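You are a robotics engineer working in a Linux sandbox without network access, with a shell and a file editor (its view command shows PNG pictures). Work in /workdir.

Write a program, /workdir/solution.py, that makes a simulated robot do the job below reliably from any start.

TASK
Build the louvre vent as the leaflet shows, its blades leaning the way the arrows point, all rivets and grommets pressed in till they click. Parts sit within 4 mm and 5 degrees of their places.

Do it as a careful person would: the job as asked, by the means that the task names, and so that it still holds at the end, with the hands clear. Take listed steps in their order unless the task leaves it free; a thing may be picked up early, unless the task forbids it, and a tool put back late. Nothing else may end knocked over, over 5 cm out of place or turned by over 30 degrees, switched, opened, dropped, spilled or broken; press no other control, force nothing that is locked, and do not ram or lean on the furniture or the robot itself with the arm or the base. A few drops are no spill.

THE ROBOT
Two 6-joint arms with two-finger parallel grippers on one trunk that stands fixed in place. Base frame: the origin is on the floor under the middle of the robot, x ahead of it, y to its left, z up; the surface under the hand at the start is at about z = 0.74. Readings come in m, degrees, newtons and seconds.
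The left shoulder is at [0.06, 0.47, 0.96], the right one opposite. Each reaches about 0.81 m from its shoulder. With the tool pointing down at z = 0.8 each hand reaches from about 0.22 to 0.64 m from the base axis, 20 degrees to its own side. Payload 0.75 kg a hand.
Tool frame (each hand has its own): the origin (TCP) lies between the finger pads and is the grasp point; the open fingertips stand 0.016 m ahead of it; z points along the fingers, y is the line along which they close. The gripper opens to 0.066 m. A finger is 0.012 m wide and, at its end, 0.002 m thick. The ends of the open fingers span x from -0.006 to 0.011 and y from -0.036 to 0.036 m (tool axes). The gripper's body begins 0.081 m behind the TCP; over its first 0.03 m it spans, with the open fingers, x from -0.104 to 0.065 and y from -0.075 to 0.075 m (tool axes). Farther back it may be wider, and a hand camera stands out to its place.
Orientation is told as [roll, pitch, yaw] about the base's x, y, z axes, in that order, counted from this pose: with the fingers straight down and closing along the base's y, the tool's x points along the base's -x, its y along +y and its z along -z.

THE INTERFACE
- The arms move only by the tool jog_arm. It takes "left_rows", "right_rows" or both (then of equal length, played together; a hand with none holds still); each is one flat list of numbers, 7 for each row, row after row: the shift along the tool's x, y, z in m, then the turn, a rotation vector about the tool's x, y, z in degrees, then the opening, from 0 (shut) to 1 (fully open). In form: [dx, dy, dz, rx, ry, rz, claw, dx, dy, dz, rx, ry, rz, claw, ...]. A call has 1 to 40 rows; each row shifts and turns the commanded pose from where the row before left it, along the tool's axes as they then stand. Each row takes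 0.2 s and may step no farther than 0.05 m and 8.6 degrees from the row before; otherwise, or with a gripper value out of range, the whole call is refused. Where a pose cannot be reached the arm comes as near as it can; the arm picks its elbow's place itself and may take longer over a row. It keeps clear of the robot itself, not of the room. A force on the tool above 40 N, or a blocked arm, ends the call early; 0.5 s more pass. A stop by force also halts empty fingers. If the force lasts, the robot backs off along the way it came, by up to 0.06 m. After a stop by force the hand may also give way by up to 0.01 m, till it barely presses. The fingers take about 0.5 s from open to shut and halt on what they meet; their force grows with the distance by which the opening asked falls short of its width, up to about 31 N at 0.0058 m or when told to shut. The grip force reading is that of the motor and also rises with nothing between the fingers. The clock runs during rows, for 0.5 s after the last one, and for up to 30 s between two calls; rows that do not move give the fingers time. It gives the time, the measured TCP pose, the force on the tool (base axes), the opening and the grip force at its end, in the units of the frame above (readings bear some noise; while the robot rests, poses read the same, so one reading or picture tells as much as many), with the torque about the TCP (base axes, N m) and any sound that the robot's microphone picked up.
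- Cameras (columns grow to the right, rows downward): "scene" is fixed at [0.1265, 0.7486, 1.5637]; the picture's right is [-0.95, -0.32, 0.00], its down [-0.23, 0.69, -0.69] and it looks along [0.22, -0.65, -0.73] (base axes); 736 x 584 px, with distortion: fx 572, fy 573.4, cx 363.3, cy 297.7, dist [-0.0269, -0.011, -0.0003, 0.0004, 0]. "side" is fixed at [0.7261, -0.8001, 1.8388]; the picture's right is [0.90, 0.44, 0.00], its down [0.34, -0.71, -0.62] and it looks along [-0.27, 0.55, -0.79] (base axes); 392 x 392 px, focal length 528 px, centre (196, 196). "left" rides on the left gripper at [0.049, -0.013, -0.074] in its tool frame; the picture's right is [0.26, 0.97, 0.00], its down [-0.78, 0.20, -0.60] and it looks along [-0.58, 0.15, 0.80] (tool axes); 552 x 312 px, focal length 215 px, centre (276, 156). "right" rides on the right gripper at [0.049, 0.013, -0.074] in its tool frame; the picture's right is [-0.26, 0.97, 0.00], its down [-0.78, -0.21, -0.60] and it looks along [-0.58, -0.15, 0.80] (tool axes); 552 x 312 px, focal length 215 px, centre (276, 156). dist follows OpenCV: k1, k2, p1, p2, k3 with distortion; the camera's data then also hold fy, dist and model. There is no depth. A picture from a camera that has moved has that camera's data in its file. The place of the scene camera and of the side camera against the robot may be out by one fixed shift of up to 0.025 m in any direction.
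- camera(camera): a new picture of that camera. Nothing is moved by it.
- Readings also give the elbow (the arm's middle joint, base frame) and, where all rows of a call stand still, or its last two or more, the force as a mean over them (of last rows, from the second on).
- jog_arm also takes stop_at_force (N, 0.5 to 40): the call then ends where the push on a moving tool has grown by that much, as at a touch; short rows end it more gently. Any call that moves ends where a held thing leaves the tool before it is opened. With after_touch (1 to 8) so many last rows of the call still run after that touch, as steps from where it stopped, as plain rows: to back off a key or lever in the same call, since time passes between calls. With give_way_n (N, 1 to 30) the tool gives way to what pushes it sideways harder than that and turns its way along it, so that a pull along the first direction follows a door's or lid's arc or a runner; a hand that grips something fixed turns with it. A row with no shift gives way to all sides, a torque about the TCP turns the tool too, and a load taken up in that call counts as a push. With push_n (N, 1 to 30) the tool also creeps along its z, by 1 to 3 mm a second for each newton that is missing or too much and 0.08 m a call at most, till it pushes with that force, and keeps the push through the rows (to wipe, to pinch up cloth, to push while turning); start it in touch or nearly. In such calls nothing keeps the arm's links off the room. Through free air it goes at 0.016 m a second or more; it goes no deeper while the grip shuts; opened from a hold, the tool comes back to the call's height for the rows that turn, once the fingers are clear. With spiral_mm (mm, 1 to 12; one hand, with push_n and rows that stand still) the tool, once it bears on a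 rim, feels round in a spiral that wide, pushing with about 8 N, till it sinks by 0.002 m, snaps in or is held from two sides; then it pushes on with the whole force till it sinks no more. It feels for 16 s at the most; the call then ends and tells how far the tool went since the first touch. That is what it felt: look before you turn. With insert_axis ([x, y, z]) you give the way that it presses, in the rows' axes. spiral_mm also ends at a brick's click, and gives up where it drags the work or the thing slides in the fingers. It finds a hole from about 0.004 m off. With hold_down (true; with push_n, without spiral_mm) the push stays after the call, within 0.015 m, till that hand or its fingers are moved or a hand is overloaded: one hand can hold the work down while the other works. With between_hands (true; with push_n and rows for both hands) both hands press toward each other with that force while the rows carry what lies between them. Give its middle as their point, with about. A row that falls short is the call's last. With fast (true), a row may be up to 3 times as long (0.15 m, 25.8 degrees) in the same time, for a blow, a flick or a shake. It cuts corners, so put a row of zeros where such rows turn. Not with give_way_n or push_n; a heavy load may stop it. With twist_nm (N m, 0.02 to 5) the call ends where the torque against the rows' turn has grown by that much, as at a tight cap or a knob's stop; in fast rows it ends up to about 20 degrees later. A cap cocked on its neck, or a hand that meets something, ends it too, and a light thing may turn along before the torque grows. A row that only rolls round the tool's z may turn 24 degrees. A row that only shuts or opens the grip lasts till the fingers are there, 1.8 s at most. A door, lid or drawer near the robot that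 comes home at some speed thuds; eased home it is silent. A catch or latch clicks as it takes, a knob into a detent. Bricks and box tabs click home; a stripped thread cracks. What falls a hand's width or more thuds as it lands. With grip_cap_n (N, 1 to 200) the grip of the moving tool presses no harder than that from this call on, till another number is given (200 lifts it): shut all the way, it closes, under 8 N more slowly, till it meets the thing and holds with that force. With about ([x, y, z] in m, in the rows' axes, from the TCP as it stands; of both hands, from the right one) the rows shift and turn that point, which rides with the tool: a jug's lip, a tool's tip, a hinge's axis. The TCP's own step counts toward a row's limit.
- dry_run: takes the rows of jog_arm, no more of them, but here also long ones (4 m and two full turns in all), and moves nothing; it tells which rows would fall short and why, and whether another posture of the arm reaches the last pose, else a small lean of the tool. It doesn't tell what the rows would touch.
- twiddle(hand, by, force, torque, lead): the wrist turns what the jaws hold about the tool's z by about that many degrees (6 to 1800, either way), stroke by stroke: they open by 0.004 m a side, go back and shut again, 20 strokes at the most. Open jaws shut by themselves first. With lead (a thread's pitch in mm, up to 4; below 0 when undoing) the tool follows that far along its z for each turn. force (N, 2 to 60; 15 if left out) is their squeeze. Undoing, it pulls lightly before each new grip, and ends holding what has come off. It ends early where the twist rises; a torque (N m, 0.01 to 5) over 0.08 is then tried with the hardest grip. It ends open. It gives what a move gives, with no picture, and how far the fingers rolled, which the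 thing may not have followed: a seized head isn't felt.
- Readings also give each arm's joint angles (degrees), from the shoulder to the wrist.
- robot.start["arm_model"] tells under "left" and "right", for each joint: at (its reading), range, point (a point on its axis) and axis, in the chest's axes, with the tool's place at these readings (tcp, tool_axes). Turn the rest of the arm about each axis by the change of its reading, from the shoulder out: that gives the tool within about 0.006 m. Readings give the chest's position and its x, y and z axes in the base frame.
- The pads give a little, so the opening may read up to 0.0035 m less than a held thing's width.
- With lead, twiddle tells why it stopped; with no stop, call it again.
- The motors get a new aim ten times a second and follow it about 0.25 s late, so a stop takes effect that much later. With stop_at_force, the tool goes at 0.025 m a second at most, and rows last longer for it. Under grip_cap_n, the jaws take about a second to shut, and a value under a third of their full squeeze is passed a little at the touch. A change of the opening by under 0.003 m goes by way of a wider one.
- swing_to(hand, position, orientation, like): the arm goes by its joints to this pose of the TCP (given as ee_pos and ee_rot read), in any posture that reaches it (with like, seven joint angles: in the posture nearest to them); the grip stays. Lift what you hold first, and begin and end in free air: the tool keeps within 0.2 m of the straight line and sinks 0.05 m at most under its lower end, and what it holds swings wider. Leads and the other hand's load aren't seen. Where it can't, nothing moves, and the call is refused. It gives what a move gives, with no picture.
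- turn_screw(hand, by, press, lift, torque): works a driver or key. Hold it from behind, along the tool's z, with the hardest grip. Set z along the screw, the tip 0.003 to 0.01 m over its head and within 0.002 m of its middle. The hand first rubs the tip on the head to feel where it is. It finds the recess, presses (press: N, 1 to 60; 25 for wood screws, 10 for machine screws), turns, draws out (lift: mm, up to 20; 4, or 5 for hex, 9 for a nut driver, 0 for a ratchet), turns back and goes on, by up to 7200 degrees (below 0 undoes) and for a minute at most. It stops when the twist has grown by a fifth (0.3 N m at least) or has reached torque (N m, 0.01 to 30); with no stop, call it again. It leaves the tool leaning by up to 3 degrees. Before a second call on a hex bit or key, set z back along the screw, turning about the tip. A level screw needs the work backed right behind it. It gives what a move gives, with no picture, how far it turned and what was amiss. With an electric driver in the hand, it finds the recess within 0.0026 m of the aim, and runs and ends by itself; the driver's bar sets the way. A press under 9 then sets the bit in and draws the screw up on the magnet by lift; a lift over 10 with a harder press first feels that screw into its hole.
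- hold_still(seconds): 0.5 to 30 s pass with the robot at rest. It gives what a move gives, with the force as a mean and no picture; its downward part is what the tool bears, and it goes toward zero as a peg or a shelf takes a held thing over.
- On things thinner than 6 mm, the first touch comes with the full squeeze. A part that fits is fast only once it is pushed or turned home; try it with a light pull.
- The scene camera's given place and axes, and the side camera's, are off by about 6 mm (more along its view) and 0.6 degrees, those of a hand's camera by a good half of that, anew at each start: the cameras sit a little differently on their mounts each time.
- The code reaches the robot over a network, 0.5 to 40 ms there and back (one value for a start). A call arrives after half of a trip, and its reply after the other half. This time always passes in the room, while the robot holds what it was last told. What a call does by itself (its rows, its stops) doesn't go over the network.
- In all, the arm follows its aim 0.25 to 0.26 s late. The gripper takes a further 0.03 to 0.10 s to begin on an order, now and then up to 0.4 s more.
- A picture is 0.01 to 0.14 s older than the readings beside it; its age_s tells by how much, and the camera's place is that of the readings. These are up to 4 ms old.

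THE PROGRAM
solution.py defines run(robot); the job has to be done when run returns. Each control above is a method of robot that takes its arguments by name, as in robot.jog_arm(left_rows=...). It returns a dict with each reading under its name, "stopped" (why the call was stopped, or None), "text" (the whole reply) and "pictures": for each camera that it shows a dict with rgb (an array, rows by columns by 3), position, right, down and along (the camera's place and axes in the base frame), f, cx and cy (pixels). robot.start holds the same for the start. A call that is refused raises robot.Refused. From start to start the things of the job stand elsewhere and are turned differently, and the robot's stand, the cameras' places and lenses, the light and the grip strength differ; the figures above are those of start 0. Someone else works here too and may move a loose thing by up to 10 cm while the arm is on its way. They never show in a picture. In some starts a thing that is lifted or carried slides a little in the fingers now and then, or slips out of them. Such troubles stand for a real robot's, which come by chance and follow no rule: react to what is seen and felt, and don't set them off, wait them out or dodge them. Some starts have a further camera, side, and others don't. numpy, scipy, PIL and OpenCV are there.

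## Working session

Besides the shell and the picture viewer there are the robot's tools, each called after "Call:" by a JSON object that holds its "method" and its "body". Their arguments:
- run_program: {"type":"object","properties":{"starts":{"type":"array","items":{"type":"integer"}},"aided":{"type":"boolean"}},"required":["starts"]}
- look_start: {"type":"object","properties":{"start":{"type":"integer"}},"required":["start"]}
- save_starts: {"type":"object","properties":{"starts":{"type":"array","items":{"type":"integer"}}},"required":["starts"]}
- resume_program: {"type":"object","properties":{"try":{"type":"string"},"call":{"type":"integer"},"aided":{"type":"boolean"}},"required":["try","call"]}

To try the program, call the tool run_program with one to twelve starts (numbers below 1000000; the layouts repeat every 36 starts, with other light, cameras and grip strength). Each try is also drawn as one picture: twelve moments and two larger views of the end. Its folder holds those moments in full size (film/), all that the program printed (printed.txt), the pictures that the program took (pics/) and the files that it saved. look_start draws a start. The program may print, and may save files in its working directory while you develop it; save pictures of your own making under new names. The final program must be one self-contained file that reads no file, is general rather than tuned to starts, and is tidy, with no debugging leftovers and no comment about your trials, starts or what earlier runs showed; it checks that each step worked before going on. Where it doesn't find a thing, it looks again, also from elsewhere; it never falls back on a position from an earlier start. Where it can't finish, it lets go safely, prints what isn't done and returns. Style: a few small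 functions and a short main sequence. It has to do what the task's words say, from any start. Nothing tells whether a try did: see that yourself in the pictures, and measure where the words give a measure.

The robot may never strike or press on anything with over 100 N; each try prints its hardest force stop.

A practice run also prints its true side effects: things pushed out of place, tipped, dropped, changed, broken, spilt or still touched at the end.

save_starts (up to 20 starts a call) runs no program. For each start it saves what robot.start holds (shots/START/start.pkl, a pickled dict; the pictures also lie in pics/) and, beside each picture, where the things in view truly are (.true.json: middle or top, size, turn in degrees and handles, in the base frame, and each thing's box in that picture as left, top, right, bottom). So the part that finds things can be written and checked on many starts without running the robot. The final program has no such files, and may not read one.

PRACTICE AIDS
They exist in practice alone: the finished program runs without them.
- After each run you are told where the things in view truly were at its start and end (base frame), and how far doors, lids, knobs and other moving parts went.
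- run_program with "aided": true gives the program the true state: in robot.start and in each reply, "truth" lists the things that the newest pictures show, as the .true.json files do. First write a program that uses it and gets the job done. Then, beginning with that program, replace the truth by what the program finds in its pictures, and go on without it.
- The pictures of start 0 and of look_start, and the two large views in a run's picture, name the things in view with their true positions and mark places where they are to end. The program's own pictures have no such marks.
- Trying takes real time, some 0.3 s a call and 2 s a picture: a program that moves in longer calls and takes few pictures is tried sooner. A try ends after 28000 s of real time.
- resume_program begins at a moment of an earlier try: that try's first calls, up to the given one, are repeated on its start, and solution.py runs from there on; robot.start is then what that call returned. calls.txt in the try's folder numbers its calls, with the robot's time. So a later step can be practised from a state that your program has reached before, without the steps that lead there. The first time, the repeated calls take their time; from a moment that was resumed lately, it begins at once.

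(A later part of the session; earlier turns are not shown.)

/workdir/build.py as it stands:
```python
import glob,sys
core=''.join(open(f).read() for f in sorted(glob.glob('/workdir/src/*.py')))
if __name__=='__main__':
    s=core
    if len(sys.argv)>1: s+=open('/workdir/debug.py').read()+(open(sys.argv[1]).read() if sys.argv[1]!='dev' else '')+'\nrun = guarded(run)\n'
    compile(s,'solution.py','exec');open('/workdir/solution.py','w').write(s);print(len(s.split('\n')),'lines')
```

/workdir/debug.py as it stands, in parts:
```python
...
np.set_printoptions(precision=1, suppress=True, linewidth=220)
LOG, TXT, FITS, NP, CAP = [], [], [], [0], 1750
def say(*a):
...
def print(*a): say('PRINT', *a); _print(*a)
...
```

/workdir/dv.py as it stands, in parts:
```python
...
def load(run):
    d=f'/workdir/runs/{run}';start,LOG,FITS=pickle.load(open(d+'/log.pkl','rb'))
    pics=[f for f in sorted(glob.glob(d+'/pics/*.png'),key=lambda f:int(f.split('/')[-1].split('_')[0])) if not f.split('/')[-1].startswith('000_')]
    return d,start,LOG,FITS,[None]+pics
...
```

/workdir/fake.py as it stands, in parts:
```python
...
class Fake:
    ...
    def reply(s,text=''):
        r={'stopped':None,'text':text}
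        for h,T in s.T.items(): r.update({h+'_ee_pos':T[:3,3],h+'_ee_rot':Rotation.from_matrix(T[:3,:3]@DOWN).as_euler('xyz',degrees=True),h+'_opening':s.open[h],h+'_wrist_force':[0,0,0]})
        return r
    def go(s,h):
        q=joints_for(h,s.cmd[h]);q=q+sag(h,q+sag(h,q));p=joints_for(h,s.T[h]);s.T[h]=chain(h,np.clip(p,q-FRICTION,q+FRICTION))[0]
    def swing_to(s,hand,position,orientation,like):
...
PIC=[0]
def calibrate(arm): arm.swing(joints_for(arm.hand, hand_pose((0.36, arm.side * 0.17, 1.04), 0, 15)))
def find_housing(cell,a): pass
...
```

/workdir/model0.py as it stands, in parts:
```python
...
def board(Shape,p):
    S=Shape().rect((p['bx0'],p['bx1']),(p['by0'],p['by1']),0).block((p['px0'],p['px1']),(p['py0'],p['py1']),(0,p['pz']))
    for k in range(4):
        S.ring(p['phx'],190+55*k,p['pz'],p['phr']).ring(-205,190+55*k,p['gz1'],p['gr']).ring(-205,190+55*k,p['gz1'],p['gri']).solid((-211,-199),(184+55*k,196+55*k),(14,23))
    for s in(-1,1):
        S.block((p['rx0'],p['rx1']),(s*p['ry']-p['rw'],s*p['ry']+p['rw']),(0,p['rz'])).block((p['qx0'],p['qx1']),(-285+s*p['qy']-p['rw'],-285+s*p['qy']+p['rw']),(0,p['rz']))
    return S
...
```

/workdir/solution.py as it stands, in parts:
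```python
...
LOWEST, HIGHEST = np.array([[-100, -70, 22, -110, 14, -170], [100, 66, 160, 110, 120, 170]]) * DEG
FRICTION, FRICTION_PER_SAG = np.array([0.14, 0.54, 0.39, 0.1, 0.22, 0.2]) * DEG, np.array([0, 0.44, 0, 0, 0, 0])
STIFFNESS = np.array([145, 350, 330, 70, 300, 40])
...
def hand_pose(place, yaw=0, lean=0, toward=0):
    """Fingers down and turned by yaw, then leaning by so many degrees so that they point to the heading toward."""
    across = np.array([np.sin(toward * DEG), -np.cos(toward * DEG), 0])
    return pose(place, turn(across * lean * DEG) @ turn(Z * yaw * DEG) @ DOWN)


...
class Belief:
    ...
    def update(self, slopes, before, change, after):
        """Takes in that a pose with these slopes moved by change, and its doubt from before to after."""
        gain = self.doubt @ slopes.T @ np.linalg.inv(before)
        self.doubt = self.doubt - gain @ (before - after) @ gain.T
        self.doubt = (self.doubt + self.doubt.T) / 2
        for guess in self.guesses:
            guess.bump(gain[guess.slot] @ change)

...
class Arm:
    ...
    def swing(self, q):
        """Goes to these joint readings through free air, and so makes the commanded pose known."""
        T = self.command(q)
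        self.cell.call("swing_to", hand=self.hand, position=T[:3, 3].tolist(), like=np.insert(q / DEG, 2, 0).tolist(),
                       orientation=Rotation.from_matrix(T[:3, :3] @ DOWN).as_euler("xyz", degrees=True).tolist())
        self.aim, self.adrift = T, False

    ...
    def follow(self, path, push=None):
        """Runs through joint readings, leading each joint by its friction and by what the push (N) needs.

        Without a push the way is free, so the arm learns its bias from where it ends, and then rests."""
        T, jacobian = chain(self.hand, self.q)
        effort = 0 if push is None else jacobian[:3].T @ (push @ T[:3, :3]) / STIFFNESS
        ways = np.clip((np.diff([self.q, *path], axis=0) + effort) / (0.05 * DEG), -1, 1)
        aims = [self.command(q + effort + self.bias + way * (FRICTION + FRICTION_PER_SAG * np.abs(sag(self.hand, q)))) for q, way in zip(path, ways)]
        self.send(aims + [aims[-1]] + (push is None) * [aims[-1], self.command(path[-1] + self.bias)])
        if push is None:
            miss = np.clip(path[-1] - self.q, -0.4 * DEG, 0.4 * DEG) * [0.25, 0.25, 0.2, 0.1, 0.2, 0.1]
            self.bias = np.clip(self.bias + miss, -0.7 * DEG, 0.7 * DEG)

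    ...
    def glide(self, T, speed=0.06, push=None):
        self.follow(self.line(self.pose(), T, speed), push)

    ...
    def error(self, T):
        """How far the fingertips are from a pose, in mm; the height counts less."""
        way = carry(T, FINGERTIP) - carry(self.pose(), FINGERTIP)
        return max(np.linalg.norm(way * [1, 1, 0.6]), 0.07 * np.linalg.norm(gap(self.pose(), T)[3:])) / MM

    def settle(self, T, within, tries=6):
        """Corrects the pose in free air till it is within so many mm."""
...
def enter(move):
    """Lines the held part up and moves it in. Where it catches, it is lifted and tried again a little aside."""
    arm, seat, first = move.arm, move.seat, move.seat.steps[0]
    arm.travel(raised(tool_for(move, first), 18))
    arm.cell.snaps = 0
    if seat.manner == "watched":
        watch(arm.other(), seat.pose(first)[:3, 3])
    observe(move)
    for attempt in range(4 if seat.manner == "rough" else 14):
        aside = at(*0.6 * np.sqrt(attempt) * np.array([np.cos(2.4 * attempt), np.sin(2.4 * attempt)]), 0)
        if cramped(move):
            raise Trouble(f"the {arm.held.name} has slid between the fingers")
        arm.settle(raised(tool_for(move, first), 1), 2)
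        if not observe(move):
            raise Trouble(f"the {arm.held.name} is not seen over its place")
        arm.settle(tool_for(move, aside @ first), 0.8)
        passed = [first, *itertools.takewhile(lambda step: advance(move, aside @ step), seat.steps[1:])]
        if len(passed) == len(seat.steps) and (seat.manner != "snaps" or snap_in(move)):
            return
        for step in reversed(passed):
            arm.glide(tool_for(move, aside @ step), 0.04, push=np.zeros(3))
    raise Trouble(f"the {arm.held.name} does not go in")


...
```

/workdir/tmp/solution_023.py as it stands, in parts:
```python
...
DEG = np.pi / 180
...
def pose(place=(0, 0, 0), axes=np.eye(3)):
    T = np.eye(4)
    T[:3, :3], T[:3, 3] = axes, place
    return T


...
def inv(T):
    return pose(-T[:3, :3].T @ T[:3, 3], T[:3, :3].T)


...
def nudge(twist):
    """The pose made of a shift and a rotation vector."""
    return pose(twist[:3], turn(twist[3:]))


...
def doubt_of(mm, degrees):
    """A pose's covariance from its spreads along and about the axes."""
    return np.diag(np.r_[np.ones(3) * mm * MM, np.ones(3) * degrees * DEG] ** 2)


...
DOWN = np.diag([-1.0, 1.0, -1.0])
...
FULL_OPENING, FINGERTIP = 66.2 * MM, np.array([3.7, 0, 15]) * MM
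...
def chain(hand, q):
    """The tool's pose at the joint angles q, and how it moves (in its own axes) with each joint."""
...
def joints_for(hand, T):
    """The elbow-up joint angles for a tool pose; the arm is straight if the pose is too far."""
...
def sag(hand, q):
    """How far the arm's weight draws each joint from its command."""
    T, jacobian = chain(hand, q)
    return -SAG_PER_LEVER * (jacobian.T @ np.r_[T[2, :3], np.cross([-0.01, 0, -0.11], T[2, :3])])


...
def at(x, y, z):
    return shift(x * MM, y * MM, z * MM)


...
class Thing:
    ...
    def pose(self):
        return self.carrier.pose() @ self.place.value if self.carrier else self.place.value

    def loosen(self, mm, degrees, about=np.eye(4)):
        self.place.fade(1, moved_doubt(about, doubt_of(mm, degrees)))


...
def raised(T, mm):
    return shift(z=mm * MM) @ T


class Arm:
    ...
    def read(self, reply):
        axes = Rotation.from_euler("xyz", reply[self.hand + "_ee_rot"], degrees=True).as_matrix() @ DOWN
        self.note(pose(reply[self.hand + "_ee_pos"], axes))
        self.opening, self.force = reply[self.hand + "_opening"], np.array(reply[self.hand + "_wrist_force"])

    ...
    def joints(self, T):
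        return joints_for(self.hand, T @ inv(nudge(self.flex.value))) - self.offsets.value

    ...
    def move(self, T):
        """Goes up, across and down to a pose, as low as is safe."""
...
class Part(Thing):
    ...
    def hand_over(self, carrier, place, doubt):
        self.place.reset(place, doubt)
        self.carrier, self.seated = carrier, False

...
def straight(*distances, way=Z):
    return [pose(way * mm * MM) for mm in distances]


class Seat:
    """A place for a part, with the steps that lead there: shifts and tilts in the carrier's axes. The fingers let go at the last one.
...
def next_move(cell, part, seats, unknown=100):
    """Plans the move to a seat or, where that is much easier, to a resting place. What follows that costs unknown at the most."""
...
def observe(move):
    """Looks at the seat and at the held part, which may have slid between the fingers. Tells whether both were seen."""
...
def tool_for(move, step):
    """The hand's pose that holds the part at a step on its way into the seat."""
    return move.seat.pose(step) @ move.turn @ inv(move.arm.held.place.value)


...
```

```bash
cd /workdir && export OMP_NUM_THREADS=1 && cat > u4.py <<'E'
import sys,pickle,glob,json
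exec(open('tmp/solution_023.py').read())
np.set_printoptions(precision=2,suppress=True,linewidth=200)
cell=pickle.load(open('tmp/cell228.pkl','rb'))
for t in cell.things:
    if hasattr(t,'kind'): t.kind=globals()[t.kindname.upper()];t.shape=t.kind.shape
P={int(f.split('/')[-1].split('_')[0]):f for f in glob.glob('runs/023_start228/pics/*.png')}
class R:
    n=0
    def camera(s,camera):
        j=json.load(open(P[s.n][:-3]+'json'));j['rgb']=cv2.imread(P[s.n])[:,:,::-1].copy();return {'pictures':{camera:j}}
cell.robot=R();L,Rt=cell.arms
cell.board.loosen([5,5,.1],[.02,.02,1])
def look(arm,n,thing,op): cell.robot.n=n;arm.opening=op;return arm.look(thing)
print(look(Rt,906,cell.frame,.066))
riv=sorted(cell.rivets,key=lambda r:r.pose()[1,3])[0]
print(look(L,909,riv,.0246),look(L,914,riv,.0246))
seat=Seat(cell.frame,at(93.7,-61.7,12),straight(15,7.5,4.5),'snaps');move=next_move(cell,riv,[seat])
riv.hand_over(L,inv(move.grasp.pose),doubt_of(1,1.5));L.held=riv;Rt.parked=True
for n in [n for n in sorted(P) if 921<=n<=1040]:
    cell.robot.n=n;L.opening=.0139;ok=observe(move);T=raised(tool_for(move,seat.steps[0]),1)
    print(n,ok,((L.pose()@pose(FINGERTIP)-T@pose(FINGERTIP))[:3,3]*1e3).round(1),'joint miss',(L.joints(T)-L.q)/DEG,(L.q/DEG).round())
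E
python3 u4.py
cat > u5.py <<'E'
# offset between the resting aim and the reading, per run and arm (free-air calls only)
import sys,pickle,glob
exec(open('tmp/solution_023.py').read())
np.set_printoptions(precision=2,suppress=True,linewidth=200)
for d in sorted(glob.glob('runs/02[124]_*')):
    start,LOG,_=pickle.load(open(d+'/log.pkl','rb'));aim={};out={'left':[],'right':[]}
    for name,k,r in LOG:
        if isinstance(r,str): continue
        if name=='swing_to': aim[k['hand']]=pose(k['position'],Rotation.from_euler('xyz',k['orientation'],degrees=True).as_matrix()@DOWN)
        if name=='jog_arm':
            h='left' if 'left_rows' in k else 'right';rows=np.reshape(k[h+'_rows'],(-1,7))
            for row in rows: aim[h]=aim[h]@nudge(np.r_[row[:3],row[3:6]*DEG])
            if len(rows)>3 and np.abs(rows[-3:-1,:6]).max()<1e-9 and np.abs(rows[-1,:6]).max()>1e-9:
                T=pose(r[h+'_ee_pos'],Rotation.from_euler('xyz',r[h+'_ee_rot'],degrees=True).as_matrix()@DOWN);q=joints_for(h,T)
                out[h].append(((aim[h]-chain(h,q-sag(h,q))[0])[:3,3]*1e3).tolist()+((joints_for(h,aim[h])-q+sag(h,q))/DEG).tolist())
    print(d[5:],*[f'{h[0]} {np.median(o,0)[:3].round(1)} {np.median(o,0)[3:]}' for h,o in out.items()])
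E
python3 u5.py
```

```text
0.755269699958744
0.7253642225015956 0.7247277939290517
921 True [ 0.1 -3.7 19. ] joint miss [-0.4   0.22  3.4   1.03 -3.88 -1.24] [48. 57. 43. -4. 39. -3.]
928 True [ 1.6 -3.2  3.4] joint miss [-0.12 -0.93  2.59  0.16 -1.84 -0.31] [47. 58. 45. -3. 36. -4.]
937 True [ 2.1 -3.2 -4.8] joint miss [-0.17 -1.31  1.5   0.61  0.11 -0.5 ] [47. 58. 46. -3. 33. -4.]
945 True [ 3.9 -4.   8.1] joint miss [-0.08 -0.29  1.59  0.44 -0.08 -0.21] [47. 57. 46. -3. 33. -4.]
954 True [ 0.4 -1.6 -6.7] joint miss [-0.12 -0.65 -0.27  0.33  1.39 -0.3 ] [47. 57. 48. -2. 32. -4.]
957 True [ 1.4 -2.1 -8. ] joint miss [-0.02 -1.09  0.35 -0.1   1.2  -0.1 ] [47. 58. 47. -2. 32. -4.]
966 True [ 2.1 -3.2  3.9] joint miss [-0.09 -0.51  1.56  0.15 -0.58  0.  ] [47. 57. 47. -2. 33. -5.]
975 True [ 3.6 -3.7 -4.6] joint miss [-0.11 -1.41  1.51  0.64  0.65 -0.49] [47. 58. 47. -2. 32. -4.]
984 True [ 2.9 -3.7  4.2] joint miss [-0.09 -0.54  1.5   0.27 -0.13 -0.1 ] [47. 57. 47. -2. 33. -5.]
993 True [ 5.2 -3.6 -4.8] joint miss [ 0.08 -1.91  2.55  0.06 -0.11  0.08] [47. 58. 47. -2. 31. -5.]
1001 True [ 3.3 -3.4  5.8] joint miss [-0.1  -0.33  1.32  0.58 -0.02 -0.69] [47. 57. 48. -2. 32. -4.]
1010 True [ 2.7 -4.5 -4.7] joint miss [-0.16 -1.64  2.14  0.43 -0.13 -0.54] [47. 58. 48. -2. 30. -4.]
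1018 True [ 2.6 -3.9  5.2] joint miss [-0.1  -0.75  2.39  0.22 -1.37 -0.29] [47. 56. 48. -2. 31. -5.]
1027 True [ 3.4 -4.2 -4.4] joint miss [-0.11 -1.42  1.51  0.41  0.74 -0.62] [47. 57. 49. -2. 29. -5.]
1035 True [ 2.3 -3.   6.9] joint miss [-0.12 -0.26  1.7   0.59 -1.06 -0.72] [47. 56. 50. -2. 29. -4.]
021_start193 l [-0.4 -1.2 -0.5] [ 0.15  0.06 -0.04 -0.03 -0.11  0.21] r [-0.4  0.1 -0.2] [ 0.05 -0.02  0.05 -0.07 -0.07  0.12]
021_start194 l [ 0.2 -0.5  0.3] [-0.02  0.06 -0.16  0.12  0.2  -0.01] r [-0.1  1.1  0.2] [ 0.05  0.02 -0.04  0.13 -0.11  0.02]
021_start195 l [-1.4 -0.3  0. ] [ 0.09 -0.1   0.17  0.16 -0.09  0.05] r [ 0.8  1.1 -1.5] [ 0.01  0.42 -0.24 -0.04 -0.19  0.04]
021_start196 l [ 1.4 -0.2 -1.1] [-0.13  0.36 -0.37  0.22  0.14 -0.22] r [-0.1  0.5 -0.5] [-0.01  0.04  0.08  0.16 -0.24 -0.02]
021_start197 l [ 0.9  0.2 -1.7] [-0.1   0.31 -0.09  0.11 -0.17 -0.18] r [-0.3 -0.4 -0.8] [-0.02 -0.03  0.19  0.08 -0.17  0.1 ]
021_start198 l [ 1.2 -1.3  0.5] [ 0.01  0.15 -0.37 -0.    0.08 -0.01] r [ 0.1  0.2 -1.7] [-0.01  0.22  0.05  0.04 -0.24 -0.07]
021_start199 l [-1.1  0.1 -0.4] [ 0.04 -0.04  0.17  0.1  -0.   -0.05] r [ 0.2  0.1 -0.4] [ 0.01  0.13 -0.14 -0.04  0.1   0.05]
021_start200 l [-1.  -0.6 -0.5] [ 0.09  0.05  0.03  0.06 -0.    0.01] r [-0.3  1.5 -0.1] [ 0.21  0.08 -0.09 -0.18 -0.12  0.26]
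021_start201 l [-1.   0.2  0. ] [ 0.04 -0.14  0.22  0.02 -0.09  0.08] r [-0.5  0.8  1.1] [ 0.1  -0.04 -0.15  0.06  0.26  0.03]
021_start202 l [0.1 1.2 0.2] [-0.11 -0.16  0.16 -0.04 -0.04  0.01] r [-0.  -0.7 -0.5] [-0.01 -0.01  0.12 -0.09 -0.05  0.1 ]
021_start203 l [-1.5  1.   1. ] [ 0.05 -0.47  0.56 -0.04 -0.02 -0.01] r [-0.4 -0.2 -1.4] [ 0.02  0.11  0.05  0.01 -0.07  0.13]
021_start204 l [-1.3  0.7 -0.4] [ 0.01 -0.16  0.33  0.02 -0.04  0.07] r [0.1 0.7 0.3] [ 0.01  0.1  -0.23  0.14  0.14 -0.07]
022_start205 l [ 0.7 -0.5  1.2] [-0.02  0.02 -0.34  0.09  0.38 -0.14] r [ 0.3 -1.   0.3] [-0.08 -0.08  0.01 -0.1   0.11 -0.23]
022_start206 l [0.5 0.  0.2] [-0.08  0.05 -0.16  0.12  0.11  0.07] r [ 1.2 -0.1  0.5] [-0.13  0.11 -0.36  0.11  0.28 -0.27]
022_start207 l [-0.5  0.7  0.4] [ 0.   -0.11  0.04 -0.1   0.19  0.13] r [-1.   0.2  0.1] [ 0.08 -0.12  0.18  0.02 -0.09  0.03]
022_start208 l [-0.3  0.9 -0.1] [-0.04 -0.09  0.06  0.03  0.14  0.02] r [-1.5  0.5  0.7] [ 0.17 -0.13  0.11 -0.    0.17  0.3 ]
022_start209 l [ 0.7  0.3 -0.7] [-0.08  0.15 -0.08  0.03 -0.03 -0.09] r [-0.1  0.   0.5] [ 0.05 -0.11  0.04 -0.19  0.05  0.22]
022_start210 l [-0.2  0.1 -0.3] [-0.01 -0.05  0.15 -0.   -0.21 -0.  ] r [ 0.6 -1.3 -0.6] [-0.15  0.03  0.23  0.01 -0.37 -0.09]
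022_start211 l [-1.5 -0.1  3. ] [ 0.16 -0.68  0.28 -0.15  0.06  0.18] r [ 0.  -0.3  0.3] [-0.02 -0.08  0.02  0.01  0.05  0.01]
022_start212 l [ 0.4 -0.9  1.8] [-0.01  0.13 -0.49  0.16  0.43  0.  ] r [-0.3  0.3 -0. ] [ 0.05  0.05 -0.12  0.01  0.13 -0.02]
022_start213 l [ 1.9 -0.7  0.4] [-0.08  0.26 -0.54 -0.01  0.21  0.04] r [ 0.1  0.8 -1. ] [-0.01  0.25 -0.15  0.21 -0.12 -0.21]
022_start214 l [ 0.1 -0.6 -0.2] [ 0.06  0.05 -0.02 -0.11 -0.1   0.1 ] r [-0.5 -0.6  1.7] [-0.07 -0.32  0.13  0.28  0.1  -0.25]
022_start215 l [0.3 1.2 0.3] [-0.09 -0.12  0.06 -0.11  0.04 -0.02] r [-0.2  0.3  0.4] [ 0.08 -0.04 -0.03 -0.12  0.03  0.11]
022_start216 l [ 1.5  0.3 -0.1] [-0.1   0.11 -0.15 -0.2  -0.02  0.02] r [ 0.9  0.6 -0.9] [-0.08  0.27 -0.21  0.16 -0.13 -0.22]
024_start228 l [-1.7 -1.  -0.7] [ 0.25  0.05  0.03 -0.03  0.08  0.21] r [-0.7 -0.4 -0.9] [ 0.01  0.01  0.15  0.05 -0.05 -0.03]
```

```bash
cd /workdir && export OMP_NUM_THREADS=1 && sed -i 's/\[0\], 1750/[0], 2700/' debug.py && sed -i 's/self.bias = np.clip(self.bias + miss, -0.7 \* DEG, 0.7 \* DEG)/self.bias = np.clip(self.bias + miss, -2 * DEG, 2 * DEG)/; s/arm.settle(tool_for(move, aside @ first), 0.8)/arm.settle(tool_for(move, aside @ first), 0.8, 12)/' src/*.py && python3 build.py && diff tmp/solution_023.py solution.py; cat > u6.py <<'E'
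import sys
def trial(path,G):
    N={};exec(open(path).read(),N);globals().update({k:N[k] for k in ('pose','nudge','chain','sag','joints_for','Rotation','DOWN','DEG','FRICTION','np','hand_pose','raised','carry','FINGERTIP','inv','shift','spin','Y','Z','X')})
    class F:
        Refused=RuntimeError
        def __init__(s):
            s.T={h:hand_pose((.3,y,1.05)) for h,y in(('left',.1),('right',-.1))};s.cmd={};s.n=0;s.start=s.reply();s.r=np.random.default_rng(0)
        def reply(s):
            r={'stopped':None,'text':''}
            for h,T in s.T.items(): r.update({h+'_ee_pos':T[:3,3],h+'_ee_rot':Rotation.from_matrix(T[:3,:3]@DOWN).as_euler('xyz',degrees=True),h+'_opening':.02,h+'_wrist_force':[0,0,0]})
            return r
        def go(s,h):
            q=joints_for(h,s.cmd[h]);q=q+sag(h,q+sag(h,q));p=joints_for(h,s.T[h]);f=(FRICTION+N['FRICTION_PER_SAG']*abs(sag(h,q)))*s.r.uniform(.85,1.15,6);s.T[h]=chain(h,np.clip(p,q-f,q+f))[0]
        def swing_to(s,hand,position,orientation,like):
            s.cmd[hand]=pose(position,Rotation.from_euler('xyz',orientation,degrees=True).as_matrix()@DOWN)@G(N);s.go(hand);return s.reply()
        def jog_arm(s,**k):
            h='left';s.n+=1
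            for row in np.reshape(k[h+'_rows'],(-1,7)): s.cmd[h]=s.cmd[h]@nudge(np.r_[row[:3],row[3:6]*DEG]);s.go(h)
            return s.reply()
    f=F();cell=N['Cell'](f);arm=cell.arms[0];arm.swing(joints_for('left',hand_pose((.36,.17,1.04),0,15)))
    T=chain('left',np.array([47,57,47,-2,33,-5])*DEG)[0];arm.move(raised(T,18));out=[]
    for attempt in range(4):
        arm.settle(raised(T,1),2);arm.settle(T,.8,6 if '023' in path else 12);out.append(f'{arm.error(T):.1f}mm/{f.n}')
        arm.glide(raised(T,-3),.02,np.zeros(3));arm.glide(T,.04,np.zeros(3))
    return ' '.join(out),(arm.bias/DEG).round(1)
for name,G in(('none',lambda N:N['shift']()),('2mm',lambda N:N['shift'](-.0015,-.0015)),('5.5mm',lambda N:N['shift'](-.003,-.003)@N['spin'](N['Y'],-.4)@N['spin'](N['X'],.4)),('-5.5mm',lambda N:N['shift'](.003,.003)@N['spin'](N['Y'],.4)@N['spin'](N['X'],-.4))):
    for p in('tmp/solution_023.py','solution.py'): print(name,p,*trial(p,G))
E
python3 u6.py; python3 fake.py 0
```

```text
1633 lines
747c747
<             self.bias = np.clip(self.bias + miss, -0.7 * DEG, 0.7 * DEG)
---
>             self.bias = np.clip(self.bias + miss, -2 * DEG, 2 * DEG)
1308c1308
<         arm.settle(tool_for(move, aside @ first), 0.8)
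---
>         arm.settle(tool_for(move, aside @ first), 0.8, 12)
none tmp/solution_023.py 0.7mm/2 0.2mm/5 0.8mm/7 0.6mm/9 [-0.  -0.1 -0.   0.   0.  -0. ]
none solution.py 0.7mm/2 0.2mm/5 0.8mm/7 0.6mm/9 [-0.  -0.1 -0.   0.   0.  -0. ]
2mm tmp/solution_023.py 3.5mm/8 2.7mm/16 2.6mm/26 2.5mm/37 [-0.1 -0.6  0.7 -0.1 -0.6  0.1]
2mm solution.py 1.7mm/12 0.8mm/14 0.3mm/16 0.4mm/18 [-0.  -0.5  1.  -0.  -0.6  0. ]
5.5mm tmp/solution_023.py 10.4mm/13 10.5mm/27 10.3mm/41 10.4mm/55 [-0.1 -0.7  0.7 -0.2 -0.7  0.3]
5.5mm solution.py 7.8mm/19 4.6mm/39 4.1mm/59 3.5mm/77 [ 0.1 -1.2  2.  -0.2 -1.   0.3]
-5.5mm tmp/solution_023.py 10.0mm/13 11.8mm/27 11.8mm/41 11.9mm/55 [-0.1  0.7 -0.7  0.1  0.7 -0.3]
-5.5mm solution.py 8.7mm/19 5.6mm/39 5.4mm/59 4.8mm/79 [-0.1  1.3 -2.   0.2  1.  -0.2]
0 sim 1401 calls 786 pics 277 nearest hands 27@631 cpu 23 l28/45/-96 l28/59/-88 r28/59/88 l28/45/-96 l28/44/-96 l28/44/-96 l28/43/-96 l28/44/-96 l28/45/-96 r28/44/86
```

```bash
cd /workdir && diff tmp/solution_023.py solution.py; cp solution.py tmp/solution_025.py; md5sum solution.py; grep -c "pickle\|open(" solution.py
```

```text
747c747
<             self.bias = np.clip(self.bias + miss, -0.7 * DEG, 0.7 * DEG)
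---
>             self.bias = np.clip(self.bias + miss, -2 * DEG, 2 * DEG)
1308c1308
<         arm.settle(tool_for(move, aside @ first), 0.8)
---
>         arm.settle(tool_for(move, aside @ first), 0.8, 12)
64a1fe9c21382e63d5dc81d4060d9628  solution.py
0
```

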